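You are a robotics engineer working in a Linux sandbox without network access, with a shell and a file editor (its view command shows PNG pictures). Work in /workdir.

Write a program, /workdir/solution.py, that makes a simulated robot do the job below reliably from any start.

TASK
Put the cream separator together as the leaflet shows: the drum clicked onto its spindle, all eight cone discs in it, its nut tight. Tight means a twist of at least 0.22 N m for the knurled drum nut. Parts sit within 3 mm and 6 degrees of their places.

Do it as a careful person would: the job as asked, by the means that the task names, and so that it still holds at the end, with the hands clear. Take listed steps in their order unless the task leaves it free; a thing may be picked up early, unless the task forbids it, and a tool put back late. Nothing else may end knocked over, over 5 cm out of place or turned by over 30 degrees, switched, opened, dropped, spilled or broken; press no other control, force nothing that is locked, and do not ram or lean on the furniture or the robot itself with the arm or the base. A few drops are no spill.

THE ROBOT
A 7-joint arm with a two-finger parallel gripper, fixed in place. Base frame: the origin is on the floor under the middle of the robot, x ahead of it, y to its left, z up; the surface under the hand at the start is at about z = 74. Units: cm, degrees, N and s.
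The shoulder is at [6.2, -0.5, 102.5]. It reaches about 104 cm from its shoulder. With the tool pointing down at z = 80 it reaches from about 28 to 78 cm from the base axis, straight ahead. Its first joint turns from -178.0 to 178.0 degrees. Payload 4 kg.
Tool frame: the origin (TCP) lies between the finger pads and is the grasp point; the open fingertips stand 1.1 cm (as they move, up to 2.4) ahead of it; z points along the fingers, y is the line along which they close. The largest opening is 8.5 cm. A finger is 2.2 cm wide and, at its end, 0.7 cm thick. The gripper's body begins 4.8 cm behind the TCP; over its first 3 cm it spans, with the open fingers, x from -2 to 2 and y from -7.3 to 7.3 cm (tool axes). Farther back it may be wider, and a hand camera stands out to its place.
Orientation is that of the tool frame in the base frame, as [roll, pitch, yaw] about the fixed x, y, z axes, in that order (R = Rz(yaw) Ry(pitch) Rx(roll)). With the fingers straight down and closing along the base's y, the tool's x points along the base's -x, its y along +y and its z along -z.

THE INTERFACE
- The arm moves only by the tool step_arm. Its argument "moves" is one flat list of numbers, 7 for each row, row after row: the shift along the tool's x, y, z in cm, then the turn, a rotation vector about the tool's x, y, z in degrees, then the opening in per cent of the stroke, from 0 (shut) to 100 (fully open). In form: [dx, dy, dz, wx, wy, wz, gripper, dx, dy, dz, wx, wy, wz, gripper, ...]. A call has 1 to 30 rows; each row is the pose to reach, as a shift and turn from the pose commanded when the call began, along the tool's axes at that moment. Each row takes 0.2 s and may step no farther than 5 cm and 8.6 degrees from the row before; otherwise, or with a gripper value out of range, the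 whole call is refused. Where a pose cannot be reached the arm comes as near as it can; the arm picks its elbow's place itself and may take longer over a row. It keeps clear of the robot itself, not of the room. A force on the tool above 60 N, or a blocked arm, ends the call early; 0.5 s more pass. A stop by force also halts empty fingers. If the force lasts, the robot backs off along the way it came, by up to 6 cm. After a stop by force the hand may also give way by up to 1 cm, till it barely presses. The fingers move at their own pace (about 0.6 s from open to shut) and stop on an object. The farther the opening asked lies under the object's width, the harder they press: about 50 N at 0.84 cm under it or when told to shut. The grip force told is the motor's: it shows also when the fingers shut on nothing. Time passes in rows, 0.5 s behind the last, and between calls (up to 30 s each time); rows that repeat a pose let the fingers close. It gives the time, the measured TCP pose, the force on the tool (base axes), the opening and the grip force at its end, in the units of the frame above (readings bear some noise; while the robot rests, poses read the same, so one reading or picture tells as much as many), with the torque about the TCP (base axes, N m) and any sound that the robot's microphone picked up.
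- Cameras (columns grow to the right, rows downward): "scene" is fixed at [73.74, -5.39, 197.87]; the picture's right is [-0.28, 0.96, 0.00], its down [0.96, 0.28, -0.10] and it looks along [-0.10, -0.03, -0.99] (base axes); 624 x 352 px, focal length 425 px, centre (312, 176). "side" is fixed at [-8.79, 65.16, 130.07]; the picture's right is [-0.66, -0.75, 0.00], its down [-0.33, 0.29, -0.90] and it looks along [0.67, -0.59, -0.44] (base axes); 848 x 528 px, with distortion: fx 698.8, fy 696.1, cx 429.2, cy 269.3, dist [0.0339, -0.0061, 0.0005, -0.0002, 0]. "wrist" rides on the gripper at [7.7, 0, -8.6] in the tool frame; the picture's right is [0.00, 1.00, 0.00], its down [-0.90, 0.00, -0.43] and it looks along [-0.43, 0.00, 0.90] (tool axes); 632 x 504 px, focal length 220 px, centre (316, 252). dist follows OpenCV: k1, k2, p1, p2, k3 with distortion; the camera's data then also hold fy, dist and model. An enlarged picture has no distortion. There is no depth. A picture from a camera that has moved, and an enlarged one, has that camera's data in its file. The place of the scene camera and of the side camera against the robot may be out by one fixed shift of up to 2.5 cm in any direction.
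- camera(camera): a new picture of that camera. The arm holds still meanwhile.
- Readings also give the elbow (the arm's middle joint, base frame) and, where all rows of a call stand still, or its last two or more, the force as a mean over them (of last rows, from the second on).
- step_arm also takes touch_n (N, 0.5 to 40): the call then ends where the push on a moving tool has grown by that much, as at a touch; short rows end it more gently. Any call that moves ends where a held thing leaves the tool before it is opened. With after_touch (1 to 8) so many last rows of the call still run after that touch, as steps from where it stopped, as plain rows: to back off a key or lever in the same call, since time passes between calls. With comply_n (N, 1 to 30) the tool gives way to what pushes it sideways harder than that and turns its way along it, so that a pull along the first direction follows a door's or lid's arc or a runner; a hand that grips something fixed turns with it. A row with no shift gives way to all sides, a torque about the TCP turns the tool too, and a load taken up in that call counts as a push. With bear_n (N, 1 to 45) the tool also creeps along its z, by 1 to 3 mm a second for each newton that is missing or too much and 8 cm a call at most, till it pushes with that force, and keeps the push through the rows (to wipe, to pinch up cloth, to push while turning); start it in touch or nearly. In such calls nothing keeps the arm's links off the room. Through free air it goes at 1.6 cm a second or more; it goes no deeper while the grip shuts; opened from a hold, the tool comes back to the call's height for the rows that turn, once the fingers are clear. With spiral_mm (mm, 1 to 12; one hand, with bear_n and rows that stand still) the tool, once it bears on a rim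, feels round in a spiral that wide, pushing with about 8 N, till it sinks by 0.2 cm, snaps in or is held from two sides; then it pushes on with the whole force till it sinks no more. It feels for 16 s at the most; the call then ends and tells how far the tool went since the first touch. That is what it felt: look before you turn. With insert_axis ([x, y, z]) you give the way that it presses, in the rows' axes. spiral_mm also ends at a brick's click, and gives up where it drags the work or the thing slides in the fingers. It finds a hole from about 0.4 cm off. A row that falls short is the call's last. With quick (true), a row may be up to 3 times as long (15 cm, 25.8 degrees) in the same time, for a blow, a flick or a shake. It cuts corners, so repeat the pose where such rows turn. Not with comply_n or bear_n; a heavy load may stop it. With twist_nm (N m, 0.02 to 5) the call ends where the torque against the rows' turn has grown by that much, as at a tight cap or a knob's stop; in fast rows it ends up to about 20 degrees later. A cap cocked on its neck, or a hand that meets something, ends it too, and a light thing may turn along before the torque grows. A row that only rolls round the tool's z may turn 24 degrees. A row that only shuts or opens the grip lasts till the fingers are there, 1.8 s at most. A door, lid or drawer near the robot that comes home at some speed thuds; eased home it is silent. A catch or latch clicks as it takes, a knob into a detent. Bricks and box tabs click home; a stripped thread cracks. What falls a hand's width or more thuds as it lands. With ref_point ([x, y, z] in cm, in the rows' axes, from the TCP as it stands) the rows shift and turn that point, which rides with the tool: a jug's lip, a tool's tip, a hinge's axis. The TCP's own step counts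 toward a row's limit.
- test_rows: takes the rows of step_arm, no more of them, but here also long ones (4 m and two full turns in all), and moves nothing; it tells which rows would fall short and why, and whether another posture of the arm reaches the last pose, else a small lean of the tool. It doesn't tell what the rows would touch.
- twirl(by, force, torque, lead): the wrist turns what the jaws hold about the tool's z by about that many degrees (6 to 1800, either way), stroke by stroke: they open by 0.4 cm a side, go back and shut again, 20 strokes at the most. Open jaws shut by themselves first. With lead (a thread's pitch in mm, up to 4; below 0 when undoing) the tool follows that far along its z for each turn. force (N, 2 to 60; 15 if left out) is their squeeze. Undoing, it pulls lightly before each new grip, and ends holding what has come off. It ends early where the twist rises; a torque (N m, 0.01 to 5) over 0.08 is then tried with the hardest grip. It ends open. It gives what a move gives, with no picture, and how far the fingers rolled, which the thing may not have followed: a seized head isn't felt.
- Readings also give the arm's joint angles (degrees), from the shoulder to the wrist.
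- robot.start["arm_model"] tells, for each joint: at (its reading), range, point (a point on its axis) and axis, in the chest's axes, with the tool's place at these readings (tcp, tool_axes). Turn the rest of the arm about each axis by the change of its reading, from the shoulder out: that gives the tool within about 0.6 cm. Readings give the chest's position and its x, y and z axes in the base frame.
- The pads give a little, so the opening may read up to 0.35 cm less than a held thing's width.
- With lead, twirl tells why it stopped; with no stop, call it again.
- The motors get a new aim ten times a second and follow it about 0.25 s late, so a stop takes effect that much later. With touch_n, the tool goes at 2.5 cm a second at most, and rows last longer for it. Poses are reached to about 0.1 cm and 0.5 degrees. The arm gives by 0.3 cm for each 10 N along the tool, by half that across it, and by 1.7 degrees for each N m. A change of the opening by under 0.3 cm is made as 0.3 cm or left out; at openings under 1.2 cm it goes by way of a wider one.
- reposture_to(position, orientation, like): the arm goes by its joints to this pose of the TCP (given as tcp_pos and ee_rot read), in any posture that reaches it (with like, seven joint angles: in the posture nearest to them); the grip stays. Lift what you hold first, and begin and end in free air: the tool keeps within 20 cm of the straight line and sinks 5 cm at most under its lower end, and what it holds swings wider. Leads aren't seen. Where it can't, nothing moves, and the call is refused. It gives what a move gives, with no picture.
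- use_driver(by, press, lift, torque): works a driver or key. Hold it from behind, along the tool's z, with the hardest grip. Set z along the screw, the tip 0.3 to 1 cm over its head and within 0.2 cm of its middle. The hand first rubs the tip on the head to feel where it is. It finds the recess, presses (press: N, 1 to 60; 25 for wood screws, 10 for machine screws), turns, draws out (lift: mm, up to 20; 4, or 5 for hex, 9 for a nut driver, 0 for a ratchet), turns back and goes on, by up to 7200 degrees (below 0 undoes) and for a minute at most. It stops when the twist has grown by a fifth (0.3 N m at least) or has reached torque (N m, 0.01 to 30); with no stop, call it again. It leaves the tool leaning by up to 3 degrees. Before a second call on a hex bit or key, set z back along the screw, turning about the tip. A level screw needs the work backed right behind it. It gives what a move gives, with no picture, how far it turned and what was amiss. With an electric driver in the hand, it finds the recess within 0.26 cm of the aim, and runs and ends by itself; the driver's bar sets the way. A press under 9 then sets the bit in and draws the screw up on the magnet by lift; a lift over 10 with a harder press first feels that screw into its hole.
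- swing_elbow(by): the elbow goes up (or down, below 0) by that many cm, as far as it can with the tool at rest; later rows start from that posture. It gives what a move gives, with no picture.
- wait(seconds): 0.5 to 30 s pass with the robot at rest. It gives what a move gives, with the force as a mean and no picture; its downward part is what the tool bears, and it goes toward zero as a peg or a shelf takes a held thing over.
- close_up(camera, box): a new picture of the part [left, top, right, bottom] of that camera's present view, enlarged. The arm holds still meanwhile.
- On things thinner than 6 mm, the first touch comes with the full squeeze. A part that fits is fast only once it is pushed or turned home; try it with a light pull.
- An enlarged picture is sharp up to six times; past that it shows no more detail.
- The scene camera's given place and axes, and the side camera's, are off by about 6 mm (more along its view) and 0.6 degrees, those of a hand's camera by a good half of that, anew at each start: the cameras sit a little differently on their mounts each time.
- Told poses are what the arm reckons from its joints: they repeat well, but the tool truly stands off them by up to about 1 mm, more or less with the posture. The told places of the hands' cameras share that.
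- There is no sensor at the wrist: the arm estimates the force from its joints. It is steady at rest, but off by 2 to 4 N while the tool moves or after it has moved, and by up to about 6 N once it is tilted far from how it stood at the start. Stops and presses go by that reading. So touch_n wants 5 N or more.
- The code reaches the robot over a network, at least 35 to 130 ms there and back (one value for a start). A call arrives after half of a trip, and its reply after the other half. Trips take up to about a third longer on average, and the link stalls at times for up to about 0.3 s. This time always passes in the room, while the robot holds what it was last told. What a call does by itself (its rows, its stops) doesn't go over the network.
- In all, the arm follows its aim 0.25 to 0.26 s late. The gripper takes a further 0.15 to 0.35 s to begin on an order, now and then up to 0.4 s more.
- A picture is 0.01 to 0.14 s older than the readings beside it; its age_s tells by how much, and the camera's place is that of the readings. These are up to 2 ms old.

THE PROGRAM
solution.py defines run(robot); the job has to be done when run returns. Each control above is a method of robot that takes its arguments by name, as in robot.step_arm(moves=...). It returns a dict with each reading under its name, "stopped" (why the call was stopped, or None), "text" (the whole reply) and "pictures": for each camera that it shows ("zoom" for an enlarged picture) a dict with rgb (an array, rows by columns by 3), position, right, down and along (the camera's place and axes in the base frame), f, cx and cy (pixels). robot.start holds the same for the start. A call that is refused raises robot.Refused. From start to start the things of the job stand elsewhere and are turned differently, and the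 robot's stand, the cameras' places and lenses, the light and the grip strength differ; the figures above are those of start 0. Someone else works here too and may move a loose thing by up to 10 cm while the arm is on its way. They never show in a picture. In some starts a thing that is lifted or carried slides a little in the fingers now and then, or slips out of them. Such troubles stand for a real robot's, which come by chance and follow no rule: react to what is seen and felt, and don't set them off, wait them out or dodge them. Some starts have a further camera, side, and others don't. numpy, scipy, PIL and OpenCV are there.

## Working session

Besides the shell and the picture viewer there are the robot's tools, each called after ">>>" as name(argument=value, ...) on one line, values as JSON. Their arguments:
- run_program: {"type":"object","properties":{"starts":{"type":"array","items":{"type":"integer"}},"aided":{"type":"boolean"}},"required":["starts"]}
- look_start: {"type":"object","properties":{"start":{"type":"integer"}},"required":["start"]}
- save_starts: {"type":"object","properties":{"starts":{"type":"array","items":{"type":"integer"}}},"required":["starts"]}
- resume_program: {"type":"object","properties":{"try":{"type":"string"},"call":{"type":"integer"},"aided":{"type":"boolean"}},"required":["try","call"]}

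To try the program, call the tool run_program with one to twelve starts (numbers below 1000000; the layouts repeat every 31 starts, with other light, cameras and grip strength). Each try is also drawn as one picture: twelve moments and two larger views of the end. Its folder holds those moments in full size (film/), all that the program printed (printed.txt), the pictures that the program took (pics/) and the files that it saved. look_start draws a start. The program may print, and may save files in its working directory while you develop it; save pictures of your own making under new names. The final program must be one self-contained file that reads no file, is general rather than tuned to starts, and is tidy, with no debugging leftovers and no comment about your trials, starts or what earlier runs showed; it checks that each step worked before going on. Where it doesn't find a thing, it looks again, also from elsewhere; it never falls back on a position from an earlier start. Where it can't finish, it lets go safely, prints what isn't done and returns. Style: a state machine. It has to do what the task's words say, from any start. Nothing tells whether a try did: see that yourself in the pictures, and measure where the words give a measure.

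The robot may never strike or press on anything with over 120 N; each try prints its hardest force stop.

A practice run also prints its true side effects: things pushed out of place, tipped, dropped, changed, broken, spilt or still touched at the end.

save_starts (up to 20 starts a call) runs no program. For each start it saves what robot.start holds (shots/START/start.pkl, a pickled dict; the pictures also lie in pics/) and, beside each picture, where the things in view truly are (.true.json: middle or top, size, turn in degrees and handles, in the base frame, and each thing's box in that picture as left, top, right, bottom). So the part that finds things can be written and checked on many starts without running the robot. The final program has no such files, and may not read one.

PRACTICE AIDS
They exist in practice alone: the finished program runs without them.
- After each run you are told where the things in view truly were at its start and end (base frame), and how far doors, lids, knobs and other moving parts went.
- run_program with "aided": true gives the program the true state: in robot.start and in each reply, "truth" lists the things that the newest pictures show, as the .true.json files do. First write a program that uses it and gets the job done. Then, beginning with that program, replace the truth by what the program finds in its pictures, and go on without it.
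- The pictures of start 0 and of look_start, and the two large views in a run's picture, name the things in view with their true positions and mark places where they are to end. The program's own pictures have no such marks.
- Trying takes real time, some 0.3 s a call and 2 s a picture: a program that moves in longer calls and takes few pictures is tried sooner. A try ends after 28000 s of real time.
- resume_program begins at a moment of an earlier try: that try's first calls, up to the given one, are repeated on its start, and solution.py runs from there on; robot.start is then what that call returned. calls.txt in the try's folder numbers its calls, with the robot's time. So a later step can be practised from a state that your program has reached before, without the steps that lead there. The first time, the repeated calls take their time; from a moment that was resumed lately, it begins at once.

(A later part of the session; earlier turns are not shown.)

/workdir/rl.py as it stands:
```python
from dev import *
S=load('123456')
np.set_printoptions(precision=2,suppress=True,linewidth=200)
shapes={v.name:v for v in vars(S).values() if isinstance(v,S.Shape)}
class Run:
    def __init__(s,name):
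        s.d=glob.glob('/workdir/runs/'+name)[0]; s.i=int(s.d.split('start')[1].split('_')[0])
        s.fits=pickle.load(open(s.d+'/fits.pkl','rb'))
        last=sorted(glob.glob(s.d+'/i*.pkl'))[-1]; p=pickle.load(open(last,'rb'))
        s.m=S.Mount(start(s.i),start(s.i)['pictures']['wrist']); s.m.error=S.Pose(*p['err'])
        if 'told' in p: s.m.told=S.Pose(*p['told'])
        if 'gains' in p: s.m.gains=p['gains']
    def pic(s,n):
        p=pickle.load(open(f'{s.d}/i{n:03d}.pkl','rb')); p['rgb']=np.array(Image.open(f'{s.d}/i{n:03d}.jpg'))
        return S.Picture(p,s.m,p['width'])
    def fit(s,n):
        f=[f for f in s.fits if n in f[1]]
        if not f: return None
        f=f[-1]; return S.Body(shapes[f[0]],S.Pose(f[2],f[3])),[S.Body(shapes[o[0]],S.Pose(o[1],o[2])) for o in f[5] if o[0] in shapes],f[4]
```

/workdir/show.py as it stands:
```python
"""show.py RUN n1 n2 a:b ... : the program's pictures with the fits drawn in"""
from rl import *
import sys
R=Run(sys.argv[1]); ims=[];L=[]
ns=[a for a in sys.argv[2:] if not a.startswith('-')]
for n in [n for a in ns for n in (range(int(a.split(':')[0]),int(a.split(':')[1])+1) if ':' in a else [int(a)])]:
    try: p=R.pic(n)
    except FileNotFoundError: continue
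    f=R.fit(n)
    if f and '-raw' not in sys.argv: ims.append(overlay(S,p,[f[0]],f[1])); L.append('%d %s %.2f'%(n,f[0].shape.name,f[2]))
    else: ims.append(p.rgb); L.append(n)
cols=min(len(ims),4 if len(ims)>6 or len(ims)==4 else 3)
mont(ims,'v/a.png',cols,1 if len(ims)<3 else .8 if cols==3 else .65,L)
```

```bash
cd /workdir && grep -nE "^(SEARCH|PRINT|JUDGE|SURVEY|FINISH)|plan final|fit near|nothing near|SLID" runs/028_start5/log.txt | cut -c1-190 | head -50
```

```text
1:SURVEY cone disc (c2)
23:SEARCH cone disc (c13)
27:  fit near 11s cone disc i[6, 7, 8] sup 0.76 q0.54 n321 p[57.52  7.33 12.36] rel[-0.85  5.23 12.3 ] moved[-0.85  5.23  0.75] tilt 156.7
34:  plan final=False cone disc side 315 lean 124 r0 h0.2 tilt 156>60 | [ 54.61 -17.22  76.36] side 300 drop 0.0 rise 4.0 cost 11.6 17.9 cpu 3.8
71:  fit near 2s cone disc i[18, 19, 20] sup 0.67 q0.43 n403 p[ 54.66 -19.68   2.57] rel[ -3.71 -21.78   2.51] moved[ 0.66 -3.68  1.47] tilt 68.3
74:  plan final=True cone disc side 180 lean 40 r0 h0.2 tilt 68>0 | [58.37  2.1  85.61] side 270 drop 0.6000000000000001 rise 8.9 cost 2.1 4.1 cpu 1.0
103:  SLID q 0.18 -> 0.48 [1.03 0.04 0.46]
110:PRINT set: the arm did not get to its place
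118:SURVEY cone disc (c88)
140:  fit near 4s cone disc i[26, 27, 28] sup 0.74 q0.46 n353 p[ 53.41 -39.85   2.47] rel[ -4.97 -41.95   2.41] moved[-0.06  1.04  2.47] tilt 110.3
141:  fit near 4s necked disc i[26, 27, 28] sup 0.76 q0.46 n394 p[ 53.43 -39.84   2.48] rel[ -4.95 -41.94   2.42] moved[-0.04  1.05  2.48] tilt 109.8
150:  plan final=True cone disc side 330 lean 0 r0 h1.9 tilt 0>0 | [58.37  2.1  85.61] side 0 drop 0.2 rise 8.9 cost 2.5 2.6 cpu 0.9
177:PRINT set: the cone disc is not in the fingers
181:SURVEY cone disc (c128)
200:  fit near 3s cone disc i[40, 41, 42] sup 0.78 q0.45 n358 p[ 53.43 -39.87   2.47] rel[ -4.95 -41.97   2.41] moved[0.06 1.01 2.47] tilt 110.9
201:  fit near 4s necked disc i[40, 41, 42] sup 0.80 q0.45 n391 p[ 53.42 -39.85   2.5 ] rel[ -4.95 -41.94   2.44] moved[0.06 1.04 2.5 ] tilt 110.1
204:SEARCH cone disc (c139)
208:  fit near 13s cone disc i[45, 46, 47] sup 0.85 q0.54 n420 p[58.61  1.48 16.25] rel[ 0.23 -0.62 16.19] moved[ 0.23 -0.62  4.64] tilt 23.6
215:  plan final=True cone disc side 180 lean 24 r0 h0.2 tilt 24>0 | [58.37  2.1  85.61] side 0 drop 0.6000000000000001 rise 8.9 cost 0.6 1.8 cpu 2.1
246:JUDGE cone disc (c174)
254:  plan final=True cone disc side 330 lean 0 r0 h1.9 tilt 0>0 | [58.37  2.1  86.21] side 0 drop 0.2 rise 8.3 cost 2.4 2.6 cpu 0.8
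285:JUDGE cone disc (c201)
293:  plan final=True cone disc side 15 lean 0 r0 h1.9 tilt 0>0 | [58.37  2.1  86.81] side 0 drop 0.2 rise 7.7 cost 2.7 2.6 cpu 0.7
323:JUDGE cone disc (c228)
331:  plan final=False cone disc side 180 lean 92 r0 h0.2 tilt 112>35 | [ 54.22 -20.44  75.56] side 300 drop 0.0 rise 4.0 cost 2.3 10.7 cpu 1.7
342:PRINT approach: the cone disc has moved
346:SURVEY cone disc (c242)
363:  fit near 4s cone disc i[81, 82, 83] sup 0.75 q0.45 n357 p[ 53.43 -39.85   2.49] rel[ -4.94 -41.94   2.43] moved[0.03 1.09 2.49] tilt 110.1
364:  fit near 5s necked disc i[81, 82, 83] sup 0.76 q0.45 n391 p[ 53.43 -39.83   2.49] rel[ -4.95 -41.93   2.43] moved[0.02 1.1  2.49] tilt 109.6
374:  plan final=False cone disc side 165 lean 116 r0 h0.2 tilt 112>50 | [ 54.44 -20.87  76.08] side 300 drop 0.0 rise 4.0 cost 2.3 15.7 cpu 2.9
393:  SLID q 0.34 -> 0.43 [-0.96 -0.13  0.62]
400:  SLID q 0.44 -> 0.53 [-0.22  0.15  0.61]
415:  fit near 3s cone disc i[95, 96, 97] sup 0.89 q0.61 n361 p[ 55.54 -21.67   2.72] rel[ -2.83 -23.77   2.66] moved[ 1.54 -1.67  1.62] tilt 112.0
418:  plan final=False cone disc side 180 lean 84 r0 h0.2 tilt 112>35 | [ 54.22 -20.44  75.56] side 300 drop 0.0 rise 4.0 cost 2.7 9.0 cpu 2.1
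445:  SLID q 0.31 -> 0.41 [0.1  0.03 0.07]
460:  plan final=True cone disc side 345 lean 0 r0 h1.9 tilt 0>0 | [58.37  2.1  87.41] side 0 drop 0.2 rise 7.1 cost 2.3 2.6 cpu 0.8
483:  SLID q 0.39 -> 0.44 [ 0.11 -0.02 -0.04]
521:PRINT set: the cone disc catches on its way down
527:SURVEY cone disc (c384)
549:SEARCH cone disc (c398)
553:  fit near 13s cone disc i[125, 126, 127] sup 0.55 q0.32 n302 p[61.26 -1.05 11.34] rel[ 2.89 -3.14 11.28] moved[ 2.89 -3.14 -2.07] tilt 130.8
558:  fit near 5s cone disc i[128, 129, 130] sup 0.99 q0.68 n357 p[61.22 -1.02 11.53] rel[ 2.85 -3.11 11.48] moved[-0.53  0.71  0.92] tilt 125.2
561:  plan final=False cone disc side 180 lean 100 r0 h0.2 tilt 125>50 | [52.31 -9.08 76.08] side 75 drop 0.0 rise 4.0 cost 3.6 12.6 cpu 3.2
598:  plan final=True cone disc side 15 lean 0 r0 h1.9 tilt 0>0 | [58.37  2.1  87.41] side 0 drop 0.2 rise 7.1 cost 2.3 2.6 cpu 0.9
655:PRINT set: the cone disc catches on its way down
661:SURVEY cone disc (c501)
689:  plan final=True cone disc side 345 lean 0 r0 h1.9 tilt 0>0 | [58.37  2.1  87.41] side 0 drop 0.2 rise 7.1 cost 2.3 2.6 cpu 0.9
748:PRINT set: the cone disc catches on its way down
754:SURVEY cone disc (c581)
783:  plan final=True cone disc side 345 lean 0 r0 h1.9 tilt 0>0 | [58.37  2.1  87.41] side 0 drop 0.2 rise 7.1 cost 2.3 2.6 cpu 1.0
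```

```bash
cd /workdir && sed -n '28,117p' runs/028_start5/log.txt | sed 's/ q\[.*\] / /; s/mean force.*//' | cut -c1-170; python3 show.py 028_start5 12:23
```

```text
  c20 t628 step_15  p[53.69 15.95 26.03] e[ 0.01  0.01 -0.01] 0.2 F[2 0 2] w0.00/36 
  c22 t631 step_12  p[51.93  6.21 27.35] e[-0.01  0.04  0.05] 0.1 F[0 1 1] w0.00/36 
  c24 t634 step_12  p[56.28 -2.78 26.  ] e[ 0.   -0.02 -0.04] 0.3 F[0 0 2] w0.00/36 
  fit cone disc i[9, 10, 11] sup 0.96 q0.71 n317 p[57.53  7.31 12.43] rel[-0.84  5.22 12.37] moved[ 0.01 -0.01  0.06] tilt 156.2
  fit cone disc i[9, 10, 11] sup 0.96 q0.71 n317 p[57.53  7.31 12.43] rel[-0.84  5.22 12.37] moved[ 0.01 -0.01  0.06] tilt 156.2
PLAN cone disc (c25)
  plan final=False cone disc side 315 lean 124 r0 h0.2 tilt 156>60 | [ 54.61 -17.22  76.36] side 300 drop 0.0 rise 4.0 cost 11.6 17.9 cpu 3.8
APPROACH cone disc (c25)
  c26 t645 step_30  p[56.45  8.29 19.82] e[-0.02  0.04 -0.07] 0.2 F[0 0 0] w6.64/0 
  c27 t646 step_2  p[56.48  8.27 18.68] e[ 0.01  0.02 -0.01] 0.3 F[1 0 1] w6.64/0 
  near float i12 0.75
  near cone disc i12 0.86
  c29 t647 step_1 {'touch_n': 12} p[56.47  8.26 18.71] e[-0.    0.01  0.02] 0.2 F[1 0 1] w6.64/0 
  fit cone disc i[13] sup 0.95 q0.63 n114 p[57.57  7.28 12.39] rel[-0.8   5.19 12.33] moved[ 0.04 -0.03 -0.03] tilt 156.7
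  c31 t650 step_2 {'touch_n': 12} p[56.5   8.21 15.18] e[-0.02 -0.01  0.01] 0.3 F[1 1 0] w6.64/0 
  fit cone disc i[13, 14] sup 0.97 q0.66 n223 p[57.53  7.33 12.41] rel[-0.85  5.23 12.36] moved[-0.05  0.05  0.02] tilt 156.7
  fit cone disc i[14] sup 0.99 q0.66 n109 p[57.53  7.33 12.42] rel[-0.85  5.24 12.36] moved[0. 0. 0.] tilt 156.7
GRASP cone disc (c32)
  c33 t651 step_1  p[56.49  8.29 14.86] e[ 0.02  0.02 -0.03] 0.3 F[ 0  0 -1] w6.64/0 
  c34 t652 step_6 {'touch_n': 9} p[56.5   8.2  12.71] e[ 0.03 -0.07  0.02] 0.3 F[-1  0 -1] w6.64/0 
  c35 t653 step_1  p[56.5   8.22 12.73] e[ 0.03 -0.05  0.04] 0.2 F[-1  0 -1] w6.64/0 
  c36 t655 step_2  p[56.48  8.29 12.7 ] e[ 0.    0.04 -0.  ] 0.1 F[1 2 0] w5.32/44 
  c37 t657 step_5  p[56.44  8.29 18.69] e[-0.03  0.02 -0.  ] 0.3 F[ 0  1 -1] w5.32/44 
  fit cone disc i[15] sup 0.76 q0.42 n59 p[57.43  7.23 18.3 ] rel[-0.95  5.13 18.24] moved[-0.07 -0.07 -0.09] tilt 157.2
  held [ 0.13 -0.09  0.03] 1.1
CARRY cone disc (c39)
  c40 t665 step_30  p[35.17 20.79 14.48] e[ 0.01 -0.03 -0.04] 0.3 F[ 1 -1  2] w5.32/44 
  c41 t672 step_30  p[ 53.78 -16.11  14.57] e[-0.15 -0.02  0.05] 0.1 F[ 1  0 -1] w5.32/44 
  c42 t673 step_4  p[ 53.92 -16.15   6.97] e[-0.01 -0.06 -0.05] 0.3 F[1 1 1] w5.32/45 
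SET cone disc (c42)
  fit cone disc i[16] sup 0.80 q0.46 n60 p[ 54.52 -17.38   6.43] rel[ -3.86 -19.48   6.37] moved[-0.07 -0.15  0.1 ] tilt 59.6
  c45 t675 step_1  p[ 53.98 -15.91   6.2 ] e[-0.02  0.04 -0.03] 0.1 F[ 1 -1  2] w5.32/44 
  c46 t679 step_17 {'touch_n': 6.5} p[ 53.96 -15.93   2.97] e[-0.04  0.02  0.07] 0.2 F[0 0 4] w5.32/44 
  held [0.27 0.04 0.08] 1.2
RELEASE cone disc (c46)
  c47 t680 step_2  p[ 53.97 -15.94   2.9 ] e[-0.02  0.   -0.02] 0.1 F[ 1 -1  1] w6.68/0 
  c48 t682 step_3  p[ 53.95 -15.93   7.14] e[-0.03  0.01  0.03] 0.1 F[ 0 -2  0] w6.68/0 
CHECK cone disc (c48)
  fit cone disc i[17] sup 0.16 q0.09 n134 p[ 53.73 -15.67   0.01] rel[ -4.64 -17.76  -0.05] moved[-0.27  0.33  0.01] tilt 0.2
  c50 t687 step_24  p[55.19 -5.43 18.62] e[ 0.05 -0.03 -0.  ] 0.4 F[0 0 0] w6.68/0 
  c52 t690 step_11  p[ 48.58 -14.3   16.04] e[ 0.01 -0.03 -0.02] 0.3 F[ 0 -1  1] w6.68/0 
  c54 t693 step_12  p[ 48.54 -24.07  14.79] e[ 0.02  0.02 -0.03] 0.3 F[0 0 2] w6.68/0 
  fit cone disc i[18, 19, 20] sup 0.08 q0.06 n408 p[ 53.59 -15.65   0.02] rel[ -4.78 -17.74  -0.03] moved[-0.41  0.35  0.02] tilt 0.1
  fit near 2s cone disc i[18, 19, 20] sup 0.67 q0.43 n403 p[ 54.66 -19.68   2.57] rel[ -3.71 -21.78   2.51] moved[ 0.66 -3.68  1.47] tilt 68.3
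  fit cone disc i[18, 19, 20] sup 0.67 q0.43 n403 p[ 54.66 -19.68   2.57] rel[ -3.71 -21.77   2.52] moved[-0.  0.  0.] tilt 68.2
PLAN cone disc (c55)
  plan final=True cone disc side 180 lean 40 r0 h0.2 tilt 68>0 | [58.37  2.1  85.61] side 270 drop 0.6000000000000001 rise 8.9 cost 2.1 4.1 cpu 1.0
APPROACH cone disc (c55)
  c56 t704 step_28  p[ 54.24 -18.98  18.  ] e[ 0.06 -0.01  0.  ] 0.4 F[0 0 0] w6.68/0 
  near milk spout i21 0.74
  near float chamber i21 0.81
  near cone disc i21 0.62
  c58 t708 step_3 {'touch_n': 12} p[ 54.13 -18.9    9.95] e[-0.05  0.07  0.01] 0.2 F[2 0 1] w6.68/0 
  fit cone disc i[22] sup 0.77 q0.52 n142 p[ 54.69 -19.7    2.52] rel[ -3.69 -21.8    2.46] moved[ 0.02 -0.02 -0.05] tilt 67.3
  c60 t710 step_2 {'touch_n': 12} p[ 54.22 -18.97   6.41] e[0.   0.04 0.01] 0.2 F[ 0 -1  0] w6.68/0 
  fit cone disc i[22, 23] sup 0.72 q0.52 n267 p[ 54.65 -19.68   2.56] rel[ -3.72 -21.77   2.5 ] moved[-0.03  0.02  0.03] tilt 67.9
  fit cone disc i[23] sup 0.69 q0.51 n124 p[ 54.65 -19.69   2.56] rel[ -3.73 -21.78   2.5 ] moved[-0.01 -0.01  0.  ] tilt 67.9
GRASP cone disc (c61)
  c62 t711 step_1  p[ 54.21 -19.02   6.12] e[ 0.03 -0.04 -0.01] 0.2 F[1 0 0] w6.68/0 
  c63 t713 step_6 {'touch_n': 9} p[ 54.19 -19.02   3.93] e[ 0.01 -0.04  0.  ] 0.2 F[1 0 1] w6.68/0 
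  c64 t714 step_1  p[ 54.18 -19.07   3.96] e[ 0.   -0.09  0.03] 0.3 F[0 0 2] w6.68/0 
  c65 t715 step_1  p[ 54.14 -18.88   3.93] e[-0.04  0.05  0.02] 0.2 F[0 0 1] w6.68/0 
  c66 t716 step_1  p[ 54.18 -18.99   3.92] e[-0.02 -0.    0.01] 0.1 F[1 0 1] w6.68/0 
  c67 t717 step_2  p[ 54.17 -18.99   3.91] e[-0.02 -0.   -0.  ] 0.5 F[ 1 -1  1] w5.32/43 
  c68 t719 step_6  p[ 54.18 -19.02   9.94] e[ 0.   -0.04  0.01] 0.3 F[0 2 1] w5.32/44 
  fit cone disc i[24] sup 0.79 q0.51 n101 p[ 54.62 -19.78   8.51] rel[ -3.75 -21.87   8.45] moved[-0.04 -0.11 -0.02] tilt 69.9
  held [-0.04 -0.09  0.03] 1.9
CARRY cone disc (c70)
  c71 t727 step_30  p[ 59.66 -15.49  15.17] e[-0.05  0.   -0.03] 0.4 F[0 0 2] w5.32/44 
  c72 t734 step_30  p[59.91 -3.07 18.6 ] e[-0.05 -0.04  0.04] 0.2 F[ 0  0 -1] w5.32/44 
  c73 t736 step_9  p[58.46  2.46 22.13] e[ 0.11 -0.62  0.35] 1.2 F[ 3 -8  5] w5.32/44 
  c74 t737 step_1  p[58.44  2.46 22.13] e[-0.02  0.    0.  ] 0.0 F[ 3 -8  5] w5.32/43 
  c75 t738 step_1  p[58.42  2.75 22.16] e[ 0.07 -0.33  0.38] 0.6 F[  4 -12  12] w5.32/44 
SET cone disc (c75)
  fit cone disc i[25] sup 0.78 q0.48 n123 p[58.32  1.14 21.23] rel[-0.05 -0.96 21.18] moved[-0.09 -0.72  0.41] tilt 18.2
  SLID q 0.18 -> 0.48 [1.03 0.04 0.46]
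  c78 t740 step_4  p[58.34  5.6  20.04] e[-0.11  1.59 -0.04] 1.5 F[ 1  5 11] w5.32/43 
  c79 t741 step_1  p[58.34  5.61 20.03] e[ 0.    0.01 -0.01] 0.2 F[ 1  5 11] w5.32/42 
  c80 t742 step_2  p[58.36  5.48 20.07] e[-0.09  1.47 -0.01] 1.0 F[-2 24 13] w5.32/44 
  c81 t743 step_1  p[58.4   5.35 20.13] e[ 0.04 -0.13  0.06] 0.1 F[-2 24 14] w5.32/42 
  c82 t744 step_1  p[58.43  2.38 20.26] e[-0.02 -1.63  0.18] 0.8 F[-2  6 15] w5.28/42 
  c83 t744 step_1  p[58.43  2.35 20.25] e[ 0.   -0.03 -0.01] 0.3 F[-1  6 14] w5.28/42 
PRINT set: the arm did not get to its place
RECOVER cone disc (c83)
STOP stopped in row 20: the arm was blocked (hand on something outside); the commanded pose is now the measured one [0.27, -0.08, 0.22]
  c84 t750 step_20  p[ 53.38 -16.86  11.83] e[-0.72 -0.76  7.49] 1.4 F[ 1 -1  0] w5.28/41 the wrist leant on something, up to 62 N | hardest press of base, trunk or arm s
  c85 t754 step_18  p[ 53.1  -41.34   4.35] e[ 0.05 -0.03  0.01] 0.3 F[0 1 2] w5.28/42 hardest press of base, trunk or arm so far: 61 N | stops so far: 1
  c86 t756 step_21 {'touch_n': 6.5} p[ 53.16 -41.34   3.46] e[0.06 0.   3.67] 0.1 F[-1 -1  2] w5.28/41 hardest press of base, trunk or arm so far: 61 N | stops so far: 1 
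  c87 t757 step_2  p[ 53.08 -41.33   3.46] e[-0.08  0.01  0.  ] 0.0 F[-1 -2  2] w6.64/0 | hardest press of base, trunk or arm so far: 61 N | stops so far: 1
  c88 t768 step_18 {'touch_n': 15} p[ 52.94 -41.24  29.97] e[-0.14  0.09 -0.03] 0.1 F[ 0 -1  1] w6.64/0 hardest press of base, trunk or arm so far: 61 N | stops so far: 1
```

View /workdir/v/a.png

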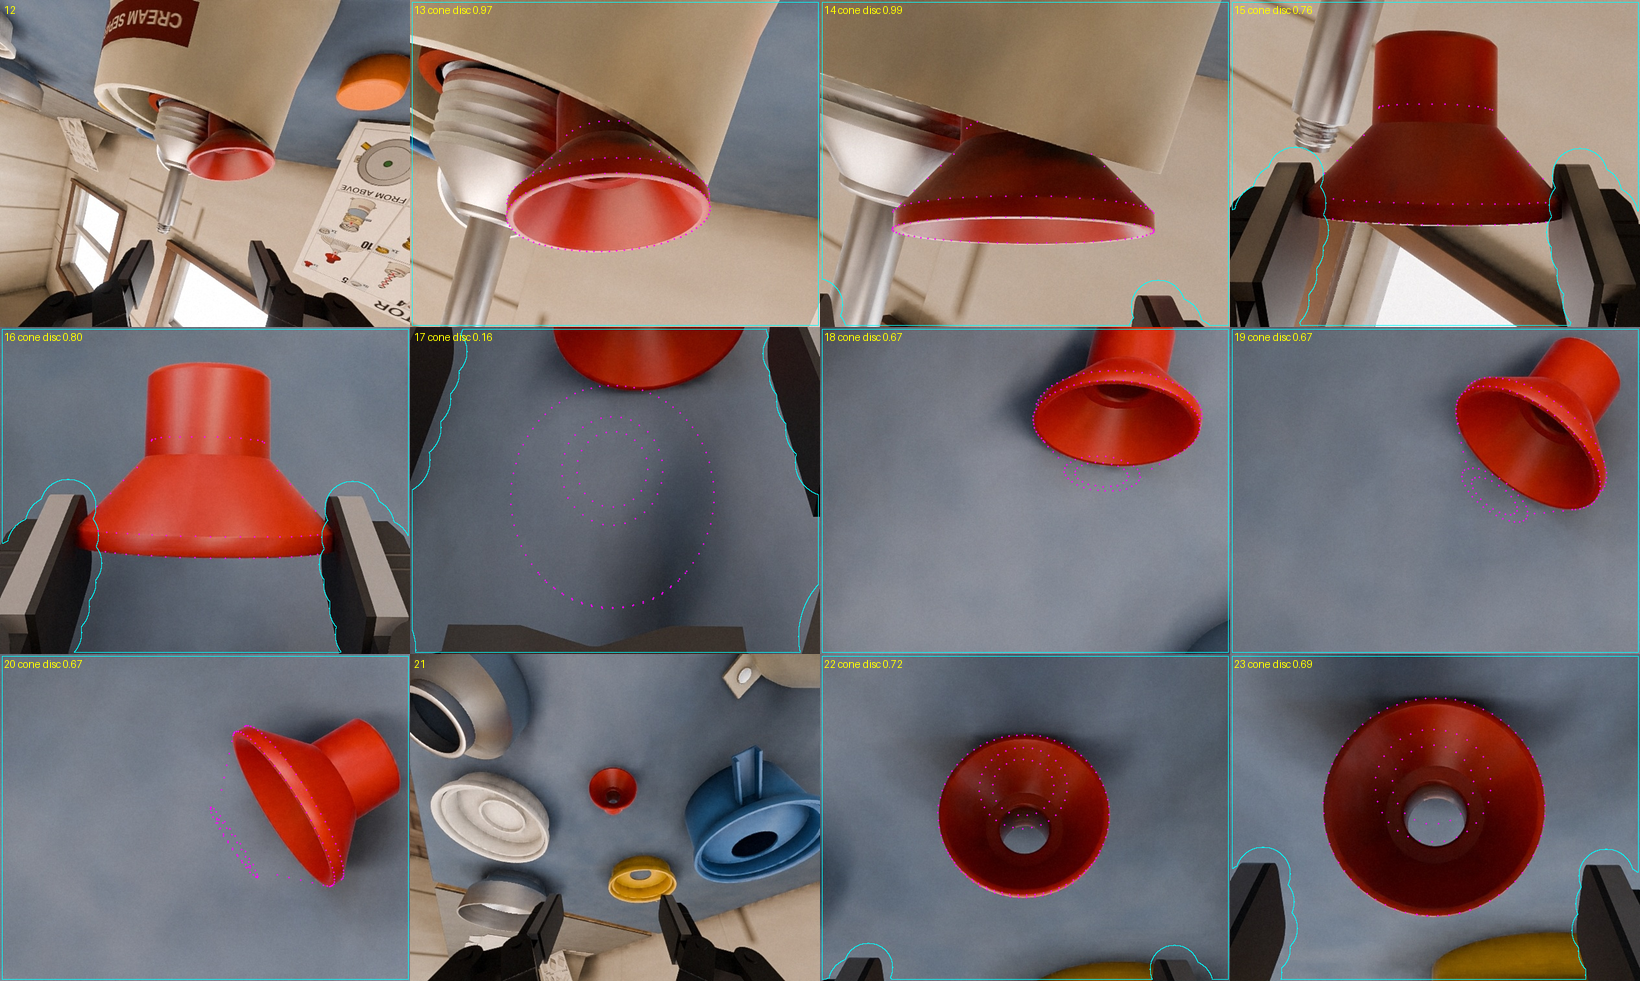

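```bash
cd /workdir && sed -n '150,180p;204,324p' runs/028_start5/log.txt | sed 's/ q\[.*\] / /; s/mean force.*//; s/hardest.*//' | grep -vE "near |^  held|APPROACH|GRASP|CARRY" | cut -c1-150 | head -130
```

```text
  plan final=True cone disc side 330 lean 0 r0 h1.9 tilt 0>0 | [58.37  2.1  85.61] side 0 drop 0.2 rise 8.9 cost 2.5 2.6 cpu 0.9
  c109 t839 step_24  p[52.08 11.62 17.99] e[ 0.    0.02 -0.01] 0.3 F[ 0 -2  2] w4.00/0 | 
  c111 t843 step_3 {'touch_n': 12} p[52.06 11.62 10.02] e[-0.02  0.02 -0.07] 0.3 F[0 1 1] w4.00/0 
  fit cone disc i[36] sup 0.97 q0.60 n112 p[52.06 11.62  0.04] rel[-6.31  9.53 -0.02] moved[-0.02  0.02  0.04] tilt 0.0
  c113 t845 step_2 {'touch_n': 12} p[52.05 11.64  6.55] e[-0.01  0.02 -0.04] 0.4 F[ 0 -1  2] w4.00/0 
  fit cone disc i[36, 37] sup 0.90 q0.55 n196 p[52.08 11.61  0.1 ] rel[-6.29  9.51  0.04] moved[ 0.02 -0.01  0.1 ] tilt 0.1
  fit cone disc i[37] sup 0.76 q0.31 n86 p[52.06 11.62  0.01] rel[-6.31  9.52 -0.05] moved[-0.01  0.01  0.01] tilt 0.0
  c115 t846 step_1  p[52.09 11.57  6.29] e[ 0.01 -0.04 -0.  ] 0.3 F[1 0 3] w4.00/0 
  c116 t848 step_6 {'touch_n': 9} p[52.11 11.68  4.04] e[ 0.03  0.07 -0.05] 0.3 F[ 1 -1  3] w4.00/0 
  c117 t849 step_1  p[52.1  11.56  4.15] e[ 0.02 -0.05  0.06] 0.2 F[0 0 2] w4.00/0 
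  c118 t851 step_2  p[52.11 11.57  4.17] e[ 0.03 -0.02  0.06] 0.2 F[ 1 -1  3] w2.68/43 | 
  c119 t852 step_5  p[52.04 11.62 10.12] e[-0.04  0.01  0.03] 0.2 F[ 2 -1  1] w2.68/43 
  fit cone disc i[38] sup 1.00 q0.65 n110 p[51.92 11.62  6.03] rel[-6.45  9.52  5.97] moved[-0.09 -0.09  0.12] tilt 0.6
  c122 t858 step_17  p[58.41  2.18 24.52] e[-0.02 -0.01  0.01] 0.3 F[1 0 2] w2.68/43 | 
SET cone disc (c122)
  fit cone disc i[39] sup 1.00 q0.69 n111 p[58.34  2.08 20.48] rel[-0.04 -0.01 20.42] moved[-0.04 -0.01  0.02] tilt 0.3
  c125 t860 step_1  p[58.4   2.17 23.79] e[-0.07 -0.02  0.  ] 0.2 F[0 0 2] w2.68/44 
STOP stopped in row 5: the held thing left the tool; the commanded pose is now the measured one [0.02, 0.04, 0.13]
  c126 t861 step_30 {'touch_n': 6.5} p[58.49  2.19 22.18] e[0.02 0.   6.29] 0.2 F[1 0 3] w2.12/1 
PRINT set: the cone disc is not in the fingers
RECOVER cone disc (c126)
  c127 t862 step_2  p[58.46  2.18 22.15] e[-0.03 -0.01 -0.03] 0.0 F[1 0 2] w4.00/0 | 
  c128 t866 step_6 {'touch_n': 15} p[58.43  2.2  30.06] e[-0.03  0.02  0.06] 0.0 F[ 1 -2  1] w4.00/0 
SEARCH cone disc (c139)
  c140 t916 step_22  p[55.17 10.86 26.41] e[-0.01  0.04  0.01] 0.2 F[ 1 -2  2] w0.00/36 
  c142 t919 step_13  p[52.65  1.76 27.59] e[-0.03 -0.03  0.02] 0.0 F[1 0 0] w0.00/35 | 
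  c144 t922 step_13  p[55.88 -7.02 26.42] e[-0.07 -0.02  0.02] 0.3 F[0 2 0] w0.00/35 | 
  c146 t939 step_14  p[55.51 11.07 31.36] e[-0.02  0.03  0.  ] 0.3 F[1 0 2] w0.00/35 | 
  c148 t942 step_12  p[52.79  1.55 32.63] e[-0.02  0.05  0.01] 0.2 F[2 0 0] w0.00/36 | 
  c150 t945 step_12  p[56.23 -7.8  31.32] e[ 0.01  0.02 -0.04] 0.3 F[0 0 1] w0.00/35 | 
  fit cone disc i[48, 49, 50] sup 0.98 q0.69 n425 p[58.62  1.49 16.25] rel[ 0.24 -0.61 16.2 ] moved[0.01 0.01 0.01] tilt 24.1
  fit cone disc i[48, 49, 50] sup 0.98 q0.69 n425 p[58.62  1.49 16.25] rel[ 0.24 -0.61 16.2 ] moved[0.01 0.01 0.01] tilt 24.1
PLAN cone disc (c151)
  plan final=True cone disc side 180 lean 24 r0 h0.2 tilt 24>0 | [58.37  2.1  85.61] side 0 drop 0.6000000000000001 rise 8.9 cost 0.6 1.8 cpu 2.1
  c152 t954 step_23  p[58.6   1.61 23.87] e[ 0.01  0.06 -0.02] 0.3 F[0 0 1] w6.68/0 
  c154 t954 step_1 {'touch_n': 12} p[58.59  1.58 23.92] e[-0.    0.03  0.03] 0.2 F[0 0 2] w6.68/0 
  fit cone disc i[52] sup 1.00 q0.69 n114 p[58.61  1.47 16.21] rel[ 0.24 -0.62 16.15] moved[-0.01 -0.02 -0.05] tilt 24.0
  c156 t957 step_2 {'touch_n': 12} p[58.5   1.51 20.37] e[-0.09 -0.03  0.03] 0.3 F[ 2 -1  3] w6.68/0 
  fit cone disc i[52, 53] sup 1.00 q0.72 n228 p[58.6   1.47 16.23] rel[ 0.23 -0.62 16.17] moved[-0.    0.    0.02] tilt 24.0
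  fit cone disc i[53] sup 0.99 q0.69 n114 p[58.6   1.47 16.23] rel[ 0.23 -0.62 16.17] moved[-0. -0.  0.] tilt 24.0
  c158 t958 step_1  p[58.63  1.54 20.11] e[ 0.04 -0.    0.05] 0.3 F[ 1 -1  3] w6.68/0 
  c159 t960 step_6 {'touch_n': 9} p[58.63  1.48 17.82] e[ 0.04 -0.06 -0.04] 0.3 F[0 0 2] w6.68/0 
  c160 t960 step_1  p[58.63  1.5  17.83] e[ 0.04 -0.04 -0.03] 0.3 F[ 0 -1  2] w6.68/0 
  c161 t962 step_2  p[58.63  1.49 17.83] e[ 0.03 -0.04 -0.02] 0.2 F[1 0 3] w5.48/44 | 
  c162 t964 step_6  p[58.58  1.6  23.91] e[-0.01  0.06  0.05] 0.3 F[ 0 -1  1] w5.48/44 
  fit cone disc i[54] sup 1.00 q0.73 n113 p[58.52  1.57 22.24] rel[ 0.15 -0.53 22.18] moved[-0.04  0.01 -0.03] tilt 23.6
  c165 t972 step_30  p[57.74  3.09 22.02] e[-0.06  0.02  0.07] 0.2 F[ 1 -1  2] w5.48/44 
  c166 t974 step_6  p[57.67  2.04 21.96] e[-0.03 -0.06  0.01] 0.3 F[0 1 1] w5.48/44 | 
SET cone disc (c166)
  fit cone disc i[55] sup 0.98 q0.66 n114 p[58.39  1.92 20.46] rel[ 0.01 -0.17 20.4 ] moved[ 0.02 -0.12 -0.  ] tilt 0.4
  c169 t976 step_1  p[57.67  2.3  21.23] e[-0.01  0.08 -0.02] 0.2 F[ 1 -1  1] w5.48/44 
  c170 t977 step_1  p[57.66  2.23 21.22] e[-0.02  0.06 -0.04] 0.2 F[ 1 -1  1] w5.48/44 
  c171 t983 step_29 {'touch_n': 6.5} p[57.71  2.23 13.71] e[0.03 0.01 0.04] 0.3 F[ 1 -1  1] w5.48/44 
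RELEASE cone disc (c171)
  c172 t984 step_2  p[57.72  2.23 13.71] e[0.03 0.01 0.03] 0.2 F[1 0 1] w6.64/0 | 
  c173 t986 step_6  p[57.67  2.19 22.03] e[-0.03 -0.03  0.05] 0.2 F[ 0 -1  0] w6.64/0 
CHECK cone disc (c173)
  fit cone disc i[56] sup 1.00 q0.74 n101 p[58.38  2.12 11.61] rel[ 0.01  0.02 11.55] moved[0.01 0.02 0.  ] tilt 1.4
JUDGE cone disc (c174)
CHOOSE cone disc (c174)
  c175 t990 step_14  p[43.23 10.55 14.84] e[-0.06  0.01  0.02] 0.2 F[ 1 -1  1] w6.64/0 
  c177 t993 step_14  p[40.63  1.09 16.03] e[ 0.02 -0.02 -0.03] 0.3 F[ 2 -1  1] w6.64/0 | 
  c179 t997 step_15  p[44.05 -8.06 14.79] e[ 0.07  0.04 -0.03] 0.3 F[0 0 2] w6.64/0 
  fit cone disc i[57, 58, 59] sup 0.95 q0.57 n405 p[46.31  1.43  0.11] rel[-12.06  -0.66   0.05] moved[0.01 0.04 0.11] tilt 0.1
  fit cone disc i[57, 58, 59] sup 0.95 q0.57 n405 p[46.31  1.43  0.11] rel[-12.06  -0.66   0.05] moved[0.01 0.04 0.11] tilt 0.1
PLAN cone disc (c180)
  plan final=True cone disc side 330 lean 0 r0 h1.9 tilt 0>0 | [58.37  2.1  86.21] side 0 drop 0.2 rise 8.3 cost 2.4 2.6 cpu 0.8
  c181 t1002 step_15  p[46.32  1.46 18.  ] e[0.   0.03 0.  ] 0.2 F[0 0 1] w3.92/0 | 
  c183 t1006 step_3 {'touch_n': 12} p[46.27  1.44 10.05] e[-0.05  0.01 -0.04] 0.2 F[0 0 2] w3.92/0 
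  fit cone disc i[61] sup 0.96 q0.59 n144 p[46.28  1.44  0.09] rel[-12.09  -0.66   0.03] moved[-0.04  0.01  0.09] tilt 0.1
  c185 t1008 step_2 {'touch_n': 12} p[46.28  1.43  6.55] e[-0.   -0.01 -0.04] 0.2 F[0 0 2] w3.92/0 
  fit cone disc i[61, 62] sup 0.95 q0.61 n288 p[46.29  1.44  0.1 ] rel[-12.08  -0.65   0.04] moved[0.01 0.   0.1 ] tilt 0.1
  fit cone disc i[62] sup 0.97 q0.56 n144 p[46.28  1.46  0.02] rel[-12.1   -0.63  -0.04] moved[-0.02  0.02  0.02] tilt 0.0
  c187 t1010 step_1  p[46.3   1.45  6.25] e[ 0.01  0.01 -0.04] 0.2 F[1 0 1] w3.92/0 
  c188 t1011 step_6 {'touch_n': 9} p[46.29  1.41  4.1 ] e[-0.   -0.03  0.01] 0.1 F[1 0 2] w3.92/0 
  c189 t1012 step_1  p[46.29  1.4   4.1 ] e[-0.   -0.04  0.01] 0.2 F[ 1 -1  2] w3.92/0 
  c190 t1014 step_2  p[46.31  1.46  4.14] e[0.02 0.03 0.05] 0.4 F[-1 -1  1] w2.64/43 | 
  c191 t1016 step_5  p[46.28  1.47 10.13] e[-0.01  0.03  0.04] 0.3 F[1 0 0] w2.64/44 
  fit cone disc i[63] sup 0.98 q0.65 n107 p[46.28  1.41  6.05] rel[-12.09  -0.68   5.99] moved[ 0.01 -0.06  0.11] tilt 0.0
  c194 t1020 step_13  p[58.38  2.14 24.41] e[ 0.04 -0.02 -0.08] 0.3 F[2 0 2] w2.64/44 | 
SET cone disc (c194)
  fit cone disc i[64] sup 1.00 q0.66 n107 p[58.38  2.06 20.44] rel[ 0.   -0.04 20.38] moved[-0.04 -0.    0.04] tilt 0.3
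  c197 t1022 step_1  p[58.41  2.16 23.77] e[0.03 0.   0.01] 0.4 F[0 0 1] w2.64/44 
  c198 t1029 step_30 {'touch_n': 6.5} p[58.41  2.11 16.36] e[ 0.03 -0.05 -0.01] 0.4 F[1 0 3] w2.64/44 
RELEASE cone disc (c198)
  c199 t1030 step_2  p[58.41  2.11 16.36] e[ 0.02 -0.03 -0.01] 0.2 F[1 0 3] w3.96/0 | 
  c200 t1032 step_6  p[58.4   2.21 24.59] e[0.01 0.08 0.04] 0.2 F[0 0 0] w3.96/0 
CHECK cone disc (c200)
  fit cone disc i[65] sup 0.99 q0.69 n120 p[58.4   2.11 12.21] rel[ 0.02  0.01 12.15] moved[0.02 0.01 0.  ] tilt 0.6
JUDGE cone disc (c201)
CHOOSE cone disc (c201)
  c202 t1038 step_24  p[33.08 18.13 14.84] e[-0.05  0.09  0.02] 0.2 F[ 0 -1  1] w3.96/0 
  c204 t1041 step_16  p[34.07  8.53 16.02] e[ 0.04 -0.01 -0.04] 0.3 F[1 0 2] w3.96/0 | 
  c206 t1045 step_15  p[38.64  0.23 14.8 ] e[-0.03  0.01 -0.02] 0.3 F[ 0 -1  2] w3.96/0 
  fit cone disc i[66, 67, 68] sup 0.95 q0.59 n406 p[38.42 10.    0.1 ] rel[-19.95   7.9    0.04] moved[-0.    0.01  0.1 ] tilt 0.3
  fit cone disc i[66, 67, 68] sup 0.95 q0.59 n406 p[38.42 10.    0.1 ] rel[-19.95   7.9    0.04] moved[-0.    0.01  0.1 ] tilt 0.3
PLAN cone disc (c207)
  plan final=True cone disc side 15 lean 0 r0 h1.9 tilt 0>0 | [58.37  2.1  86.81] side 0 drop 0.2 rise 7.7 cost 2.7 2.6 cpu 0.7
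  c208 t1050 step_13  p[38.41  9.95 18.04] e[-0.02 -0.05  0.04] 0.2 F[1 0 2] w3.96/0 | 
  c210 t1054 step_3 {'touch_n': 12} p[38.43 10.04 10.05] e[ 0.    0.04 -0.04] 0.3 F[-1  0  2] w3.96/0 
  fit cone disc i[70] sup 0.94 q0.60 n144 p[38.39 10.01  0.06] rel[-19.98   7.91   0.  ] moved[-0.03  0.01  0.06] tilt 0.1
  c212 t1056 step_2 {'touch_n': 12} p[38.37 10.05  6.56] e[-0.02  0.04 -0.03] 0.3 F[1 0 2] w3.96/0 
  fit cone disc i[70, 71] sup 0.96 q0.61 n288 p[38.4  10.01  0.09] rel[-19.97   7.91   0.03] moved[0.01 0.   0.09] tilt 0.1
  fit cone disc i[71] sup 0.95 q0.55 n144 p[38.38 10.01  0.02] rel[-20.     7.91  -0.04] moved[-0.02 -0.    0.02] tilt 0.0
  c214 t1057 step_1  p[38.36 10.11  6.26] e[-0.04  0.1  -0.03] 0.2 F[0 0 3] w3.96/0 
  c215 t1059 step_6 {'touch_n': 9} p[38.41 10.05  4.15] e[0.01 0.04 0.06] 0.2 F[ 0 -1  2] w3.96/0 
  c216 t1060 step_1  p[38.41 10.04  4.06] e[ 0.01  0.03 -0.03] 0.2 F[0 0 2] w3.96/0 
  c217 t1062 step_2  p[38.42 10.06  4.09] e[0.01 0.04 0.01] 0.2 F[0 0 1] w2.72/44 | 
  c218 t1063 step_6  p[38.37  9.99 10.1 ] e[-0.03 -0.02  0.01] 0.1 F[0 0 1] w2.72/44 
  fit cone disc i[72] sup 1.00 q0.68 n110 p[38.41  9.94  6.14] rel[-19.97   7.84   6.08] moved[ 0.05 -0.01  0.13] tilt 0.1
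  c221 t1069 step_19  p[58.39  2.08 24.37] e[ 0.04 -0.08 -0.05] 0.3 F[1 0 2] w2.68/42 | 
SET cone disc (c221)
  fit cone disc i[73] sup 1.00 q0.68 n110 p[58.43  2.01 20.41] rel[ 0.05 -0.08 20.35] moved[ 0.   -0.02 -0.02] tilt 0.4
  c224 t1071 step_1  p[58.38  2.2  23.8 ] e[0.03 0.01 0.06] 0.3 F[1 1 2] w2.68/42 
  c225 t1077 step_28 {'touch_n': 6.5} p[58.35  2.12 16.96] e[ 0.   -0.07  0.01] 0.3 F[0 0 2] w2.68/42 
RELEASE cone disc (c225)
  c226 t1079 step_2  p[58.36  2.13 16.98] e[ 0.01 -0.04  0.03] 0.3 F[0 0 2] w3.96/0 | 
  c227 t1080 step_6  p[58.34  2.12 24.54] e[-0.01 -0.04 -0.01] 0.2 F[1 0 2] w3.96/0 
CHECK cone disc (c227)
  fit cone disc i[74] sup 1.00 q0.68 n120 p[58.38  2.08 12.83] rel[ 0.01 -0.02 12.77] moved[ 0.01 -0.02  0.02] tilt 0.7
JUDGE cone disc (c228)
CHOOSE cone disc (c228)
```

```bash
cd /workdir && sed -n '460,560p' runs/028_start5/log.txt | sed 's/ q\[.*\] / /; s/mean force.*//; s/hardest.*//' | grep -vE "near |^  held|APPROACH|GRASP|CARRY" | cut -c1-140 | awk 'NR<42 || NR>52' | head -75; python3 show.py 028_start5 108 110 111 112 114 118 119 125 126 128 140 141 -raw
```

```text
  plan final=True cone disc side 345 lean 0 r0 h1.9 tilt 0>0 | [58.37  2.1  87.41] side 0 drop 0.2 rise 7.1 cost 2.3 2.6 cpu 0.8
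  c321 t1291 step_13  p[ 54.44 -20.77  17.95] e[-0.02  0.02 -0.05] 0.2 F[-1  0  3] w4.00/0 | 
  c323 t1294 step_3 {'touch_n': 12} p[ 54.44 -20.8   10.07] e[-0.02 -0.01 -0.02] 0.2 F[1 1 2] w4.00/0 
  fit cone disc i[108] sup 0.72 q0.43 n145 p[ 54.47 -20.8    0.03] rel[ -3.91 -22.89  -0.03] moved[ 0.   -0.01  0.03] tilt 0.6
  c325 t1297 step_2 {'touch_n': 12} p[ 54.49 -20.74   6.56] e[ 0.01  0.06 -0.03] 0.2 F[1 0 2] w4.00/0 
  fit cone disc i[108, 109] sup 0.67 q0.43 n290 p[ 54.46 -20.79   0.05] rel[ -3.92 -22.89  -0.01] moved[-0.02  0.    0.05] tilt 0.6
  fit cone disc i[109] sup 0.66 q0.39 n145 p[ 54.45 -20.79   0.01] rel[ -3.92 -22.88  -0.05] moved[-0.01  0.    0.01] tilt 0.0
  c327 t1298 step_1  p[ 54.42 -20.79   6.25] e[-0.05 -0.   -0.04] 0.2 F[1 1 3] w4.00/0 
  c328 t1300 step_6 {'touch_n': 9} p[ 54.45 -20.76   4.09] e[-0.02  0.03 -0.  ] 0.2 F[ 0 -1  2] w4.00/0 
  c329 t1300 step_1  p[ 54.47 -20.77   4.13] e[0.   0.02 0.04] 0.2 F[ 0 -1  2] w4.00/0 
  c330 t1302 step_2  p[ 54.49 -20.79   4.18] e[ 0.02 -0.01  0.08] 0.4 F[0 1 3] w2.76/43 | 
  c331 t1304 step_5  p[ 54.49 -20.82  10.13] e[ 0.02 -0.03  0.04] 0.4 F[0 0 2] w2.76/43 
  fit cone disc i[110] sup 0.62 q0.40 n115 p[ 54.42 -20.88   6.  ] rel[ -3.96 -22.97   5.94] moved[-0.04 -0.07  0.06] tilt 0.3
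  c334 t1309 step_18  p[58.33  2.09 24.68] e[-0.07 -0.07  0.1 ] 0.1 F[ 0 -2  1] w2.76/43 | 
SET cone disc (c334)
  fit cone disc i[111] sup 0.69 q0.44 n118 p[58.28  2.04 20.59] rel[-0.09 -0.06 20.53] moved[-0.03  0.02  0.05] tilt 7.4
  SLID q 0.39 -> 0.44 [ 0.11 -0.02 -0.04]
  c337 t1312 step_2  p[57.91  2.08 23.77] e[ 0.01 -0.1  -0.04] 0.2 F[1 1 1] w2.76/43 
  c338 t1312 step_1  p[57.89  2.17 23.85] e[-0.01 -0.06  0.03] 0.5 F[0 1 1] w2.76/43 
  c339 t1317 step_27 {'touch_n': 6.5} p[57.92  2.18 20.33] e[ 0.02 -0.    2.68] 0.3 F[0 0 3] w2.76/43 
  c340 t1318 step_3  p[57.9   2.18 21.52] e[-0.02  0.   -0.01] 0.1 F[1 1 0] w2.76/44 
  fit cone disc i[112] sup 0.71 q0.42 n114 p[58.38  2.09 17.5 ] rel[ 0.01 -0.01 17.44] moved[ 0.01 -0.03  0.03] tilt 0.8
  c343 t1320 step_1  p[57.71  2.24 21.51] e[-0.02  0.01 -0.01] 0.3 F[1 0 1] w2.76/44 
  c344 t1323 step_22 {'touch_n': 6.5} p[57.82  2.24 20.36] e[0.09 0.01 2.75] 0.3 F[ 0 -1  3] w2.76/44 
  c345 t1324 step_3  p[57.69  2.22 21.6 ] e[-0.13 -0.02  0.04] 0.1 F[ 0 -1  1] w2.76/43 
  fit cone disc i[113] sup 0.75 q0.42 n114 p[58.2   2.1  17.59] rel[-0.17  0.   17.53] moved[-0.02  0.04  0.03] tilt 0.3
  c348 t1326 step_1  p[57.91  2.26 21.54] e[-0.05  0.06 -0.03] 0.5 F[-1  0  1] w2.76/44 
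  c349 t1327 step_1  p[57.9   2.16 21.56] e[-0.09 -0.02 -0.03] 0.1 F[0 0 2] w2.76/44 
  c350 t1330 step_20 {'touch_n': 6.5} p[57.88  2.21 20.31] e[-0.08  0.01  2.75] 0.3 F[0 0 3] w2.76/44 
  c351 t1331 step_3  p[57.9   2.21 21.49] e[ 0.02  0.   -0.02] 0.0 F[0 0 1] w2.76/44 
  fit cone disc i[114] sup 0.77 q0.41 n114 p[58.42  2.08 17.52] rel[ 0.05 -0.01 17.46] moved[-0.01 -0.02  0.05] tilt 0.1
  c354 t1333 step_1  p[57.84  2.22 21.35] e[-0.01  0.   -0.1 ] 0.5 F[ 0 -1  2] w2.76/43 
  c355 t1334 step_1  p[57.85  2.21 21.53] e[-0.   -0.01  0.03] 0.6 F[ 1 -1  2] w2.76/44 
  c356 t1335 step_1  p[57.88  2.2  21.5 ] e[ 0.03 -0.02  0.05] 0.1 F[1 0 2] w2.76/44 
  c357 t1338 step_20 {'touch_n': 6.5} p[57.94  2.23 20.29] e[0.09 0.01 2.79] 0.3 F[1 0 2] w2.76/43 
  c358 t1339 step_3  p[57.9   2.24 21.56] e[-0.04  0.01  0.07] 0.0 F[1 0 1] w2.76/43 
  fit cone disc i[115] sup 0.75 q0.42 n115 p[58.42  2.1  17.57] rel[ 0.05  0.01 17.51] moved[ 0.   -0.   -0.01] tilt 0.2
  c361 t1341 step_1  p[57.7   2.35 21.51] e[-0.08  0.02  0.  ] 0.3 F[0 0 2] w2.76/43 
  c362 t1342 step_1  p[57.7   2.32 21.52] e[-0.13  0.    0.01] 0.3 F[ 0 -1  1] w2.76/44 
  c363 t1342 step_1  p[57.86  2.31 21.51] e[ 0.   -0.02  0.01] 0.3 F[0 0 1] w2.76/43 
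  c364 t1345 step_20 {'touch_n': 6.5} p[57.81  2.27 20.36] e[ 0.03 -0.06  2.85] 0.3 F[0 0 3] w2.76/43 
  c379 t1365 step_20 {'touch_n': 6.5} p[57.82  2.15 20.35] e[-0.05  0.04  2.86] 0.4 F[0 0 1] w2.76/44 
  c380 t1366 step_3  p[57.74  2.17 21.55] e[-0.08  0.02  0.  ] 0.0 F[1 0 0] w2.76/43 
PRINT set: the cone disc catches on its way down
RECOVER cone disc (c380)
  c381 t1371 step_21  p[ 53.39 -18.     7.98] e[-0.04 -0.11  0.03] 0.4 F[0 0 2] w2.76/44 
  c382 t1375 step_21 {'touch_n': 6.5} p[ 53.39 -18.03   4.47] e[ 0.   -0.03  1.07] 0.0 F[ 0 -1  1] w2.76/44 
  c383 t1376 step_2  p[ 53.3  -18.04   4.5 ] e[-0.09 -0.01  0.03] 0.0 F[0 1 1] w3.92/0 | 
  c384 t1387 step_18 {'touch_n': 15} p[ 53.29 -17.99  29.99] e[-0.01  0.05 -0.01] 0.0 F[2 0 1] w3.92/0 
SURVEY cone disc (c384)
  c385 t1388 step_1 {'touch_n': 15} p[ 53.3  -17.98  29.98] e[ 0.01  0.01 -0.02] 0.0 F[2 0 1] w3.92/0 
  c386 t1391 repos  p[ 42.99 -42.04  43.03] F[1 0 2] w3.92/0 
  c387 t1392 step_1  p[ 43.01 -42.    43.01] e[0.01 0.   0.01] 0.4 F[ 2 -1  1] w0.00/34 
  c389 t1394 step_4  p[ 42.89 -25.13  42.93] e[-0.11  0.07 -0.07] 0.5 F[0 0 2] w0.00/34 
  c391 t1396 step_4  p[42.96 -8.38 43.01] e[-0.04  0.02  0.01] 0.3 F[0 0 2] w0.00/34 
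  c393 t1397 step_4  p[42.95  8.37 42.92] e[-0.05 -0.03 -0.08] 0.4 F[0 0 2] w0.00/33 
  c395 t1399 step_4  p[42.94 25.22 43.  ] e[-0.06  0.02  0.  ] 0.2 F[0 0 1] w0.00/34 
  c397 t1400 step_4  p[42.96 41.98 42.99] e[-0.04 -0.02 -0.01] 0.2 F[ 1 -1  1] w0.00/34 
  fit milk tank i[119, 120, 121, 122, 123, 124] sup 0.86 q0.57 n860 p[ 50.56 -53.38   0.05] rel[ -7.81 -55.48  -0.01] moved[-0.04  0.02  0.0
  fit milk spout i[119, 120, 121, 122, 123, 124] sup 0.90 q0.58 n1477 p[ 70.21 -13.7    0.06] rel[ 11.83 -15.8    0.01] moved[0.01 0.1  0.06
  headed milk spout 155.2 score 0.69
  fit cream spout i[119, 120, 121, 122, 123, 124] sup 0.92 q0.63 n963 p[ 71.12 -33.62   0.04] rel[ 12.74 -35.72  -0.02] moved[ 0.12 -0.02  0
  headed cream spout -23.2 score 0.67
  fit float chamber i[119, 120, 121, 122, 123, 124] sup 0.69 q0.43 n1398 p[ 44.35 -32.67   0.04] rel[-14.03 -34.76  -0.02] moved[-0.05 -0.07
  fit necked disc i[119, 120, 121, 122, 123, 124] sup 0.86 q0.50 n817 p[ 53.16 -17.95   0.07] rel[ -5.22 -20.05   0.01] moved[-0.04  0.05  0
  fit float i[119, 120, 121, 122, 123, 124] sup 0.78 q0.52 n758 p[68.76 11.79  0.18] rel[10.38  9.69  0.12] moved[-0.04 -0.01  0.18] tilt 0.
  fit plug i[119, 120, 121, 122, 123, 124] sup 0.73 q0.52 n459 p[57.33 18.64  0.94] rel[-1.05 16.55  0.88] moved[0.13 0.04 0.14] tilt 0.1
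  fit drum hood i[119, 120, 121, 122, 123, 124] sup 0.89 q0.59 n1312 p[ 41.36 -19.2    0.11] rel[-17.01 -21.29   0.05] moved[-0.04  0.    0.
  fit drum nut i[119, 120, 121, 122, 123, 124] sup 0.82 q0.54 n546 p[43.95  5.87  0.04] rel[-14.43   3.78  -0.02] moved[0.15 0.07 0.04] tilt
  mount [ 0.27 -0.19 -0.2 ] [ 0.15 -0.11 -0.35] housing [58.37  2.1  74.06] label 180 [('milk tank', [51.0, -53.0], 0), ('milk spout', [70.0
CHOOSE cone disc (c398)
SEARCH cone disc (c398)
  c399 t1436 step_20  p[55.12 10.84 28.16] e[-0.06  0.02 -0.04] 0.3 F[1 0 2] w0.00/33 
  c401 t1439 step_13  p[52.62  1.84 29.44] e[-0.06  0.05  0.07] 0.1 F[1 0 0] w0.00/34 | 
  c403 t1442 step_13  p[55.89 -7.06 28.2 ] e[-0.06 -0.06  0.  ] 0.4 F[0 0 3] w0.00/34 | 
```

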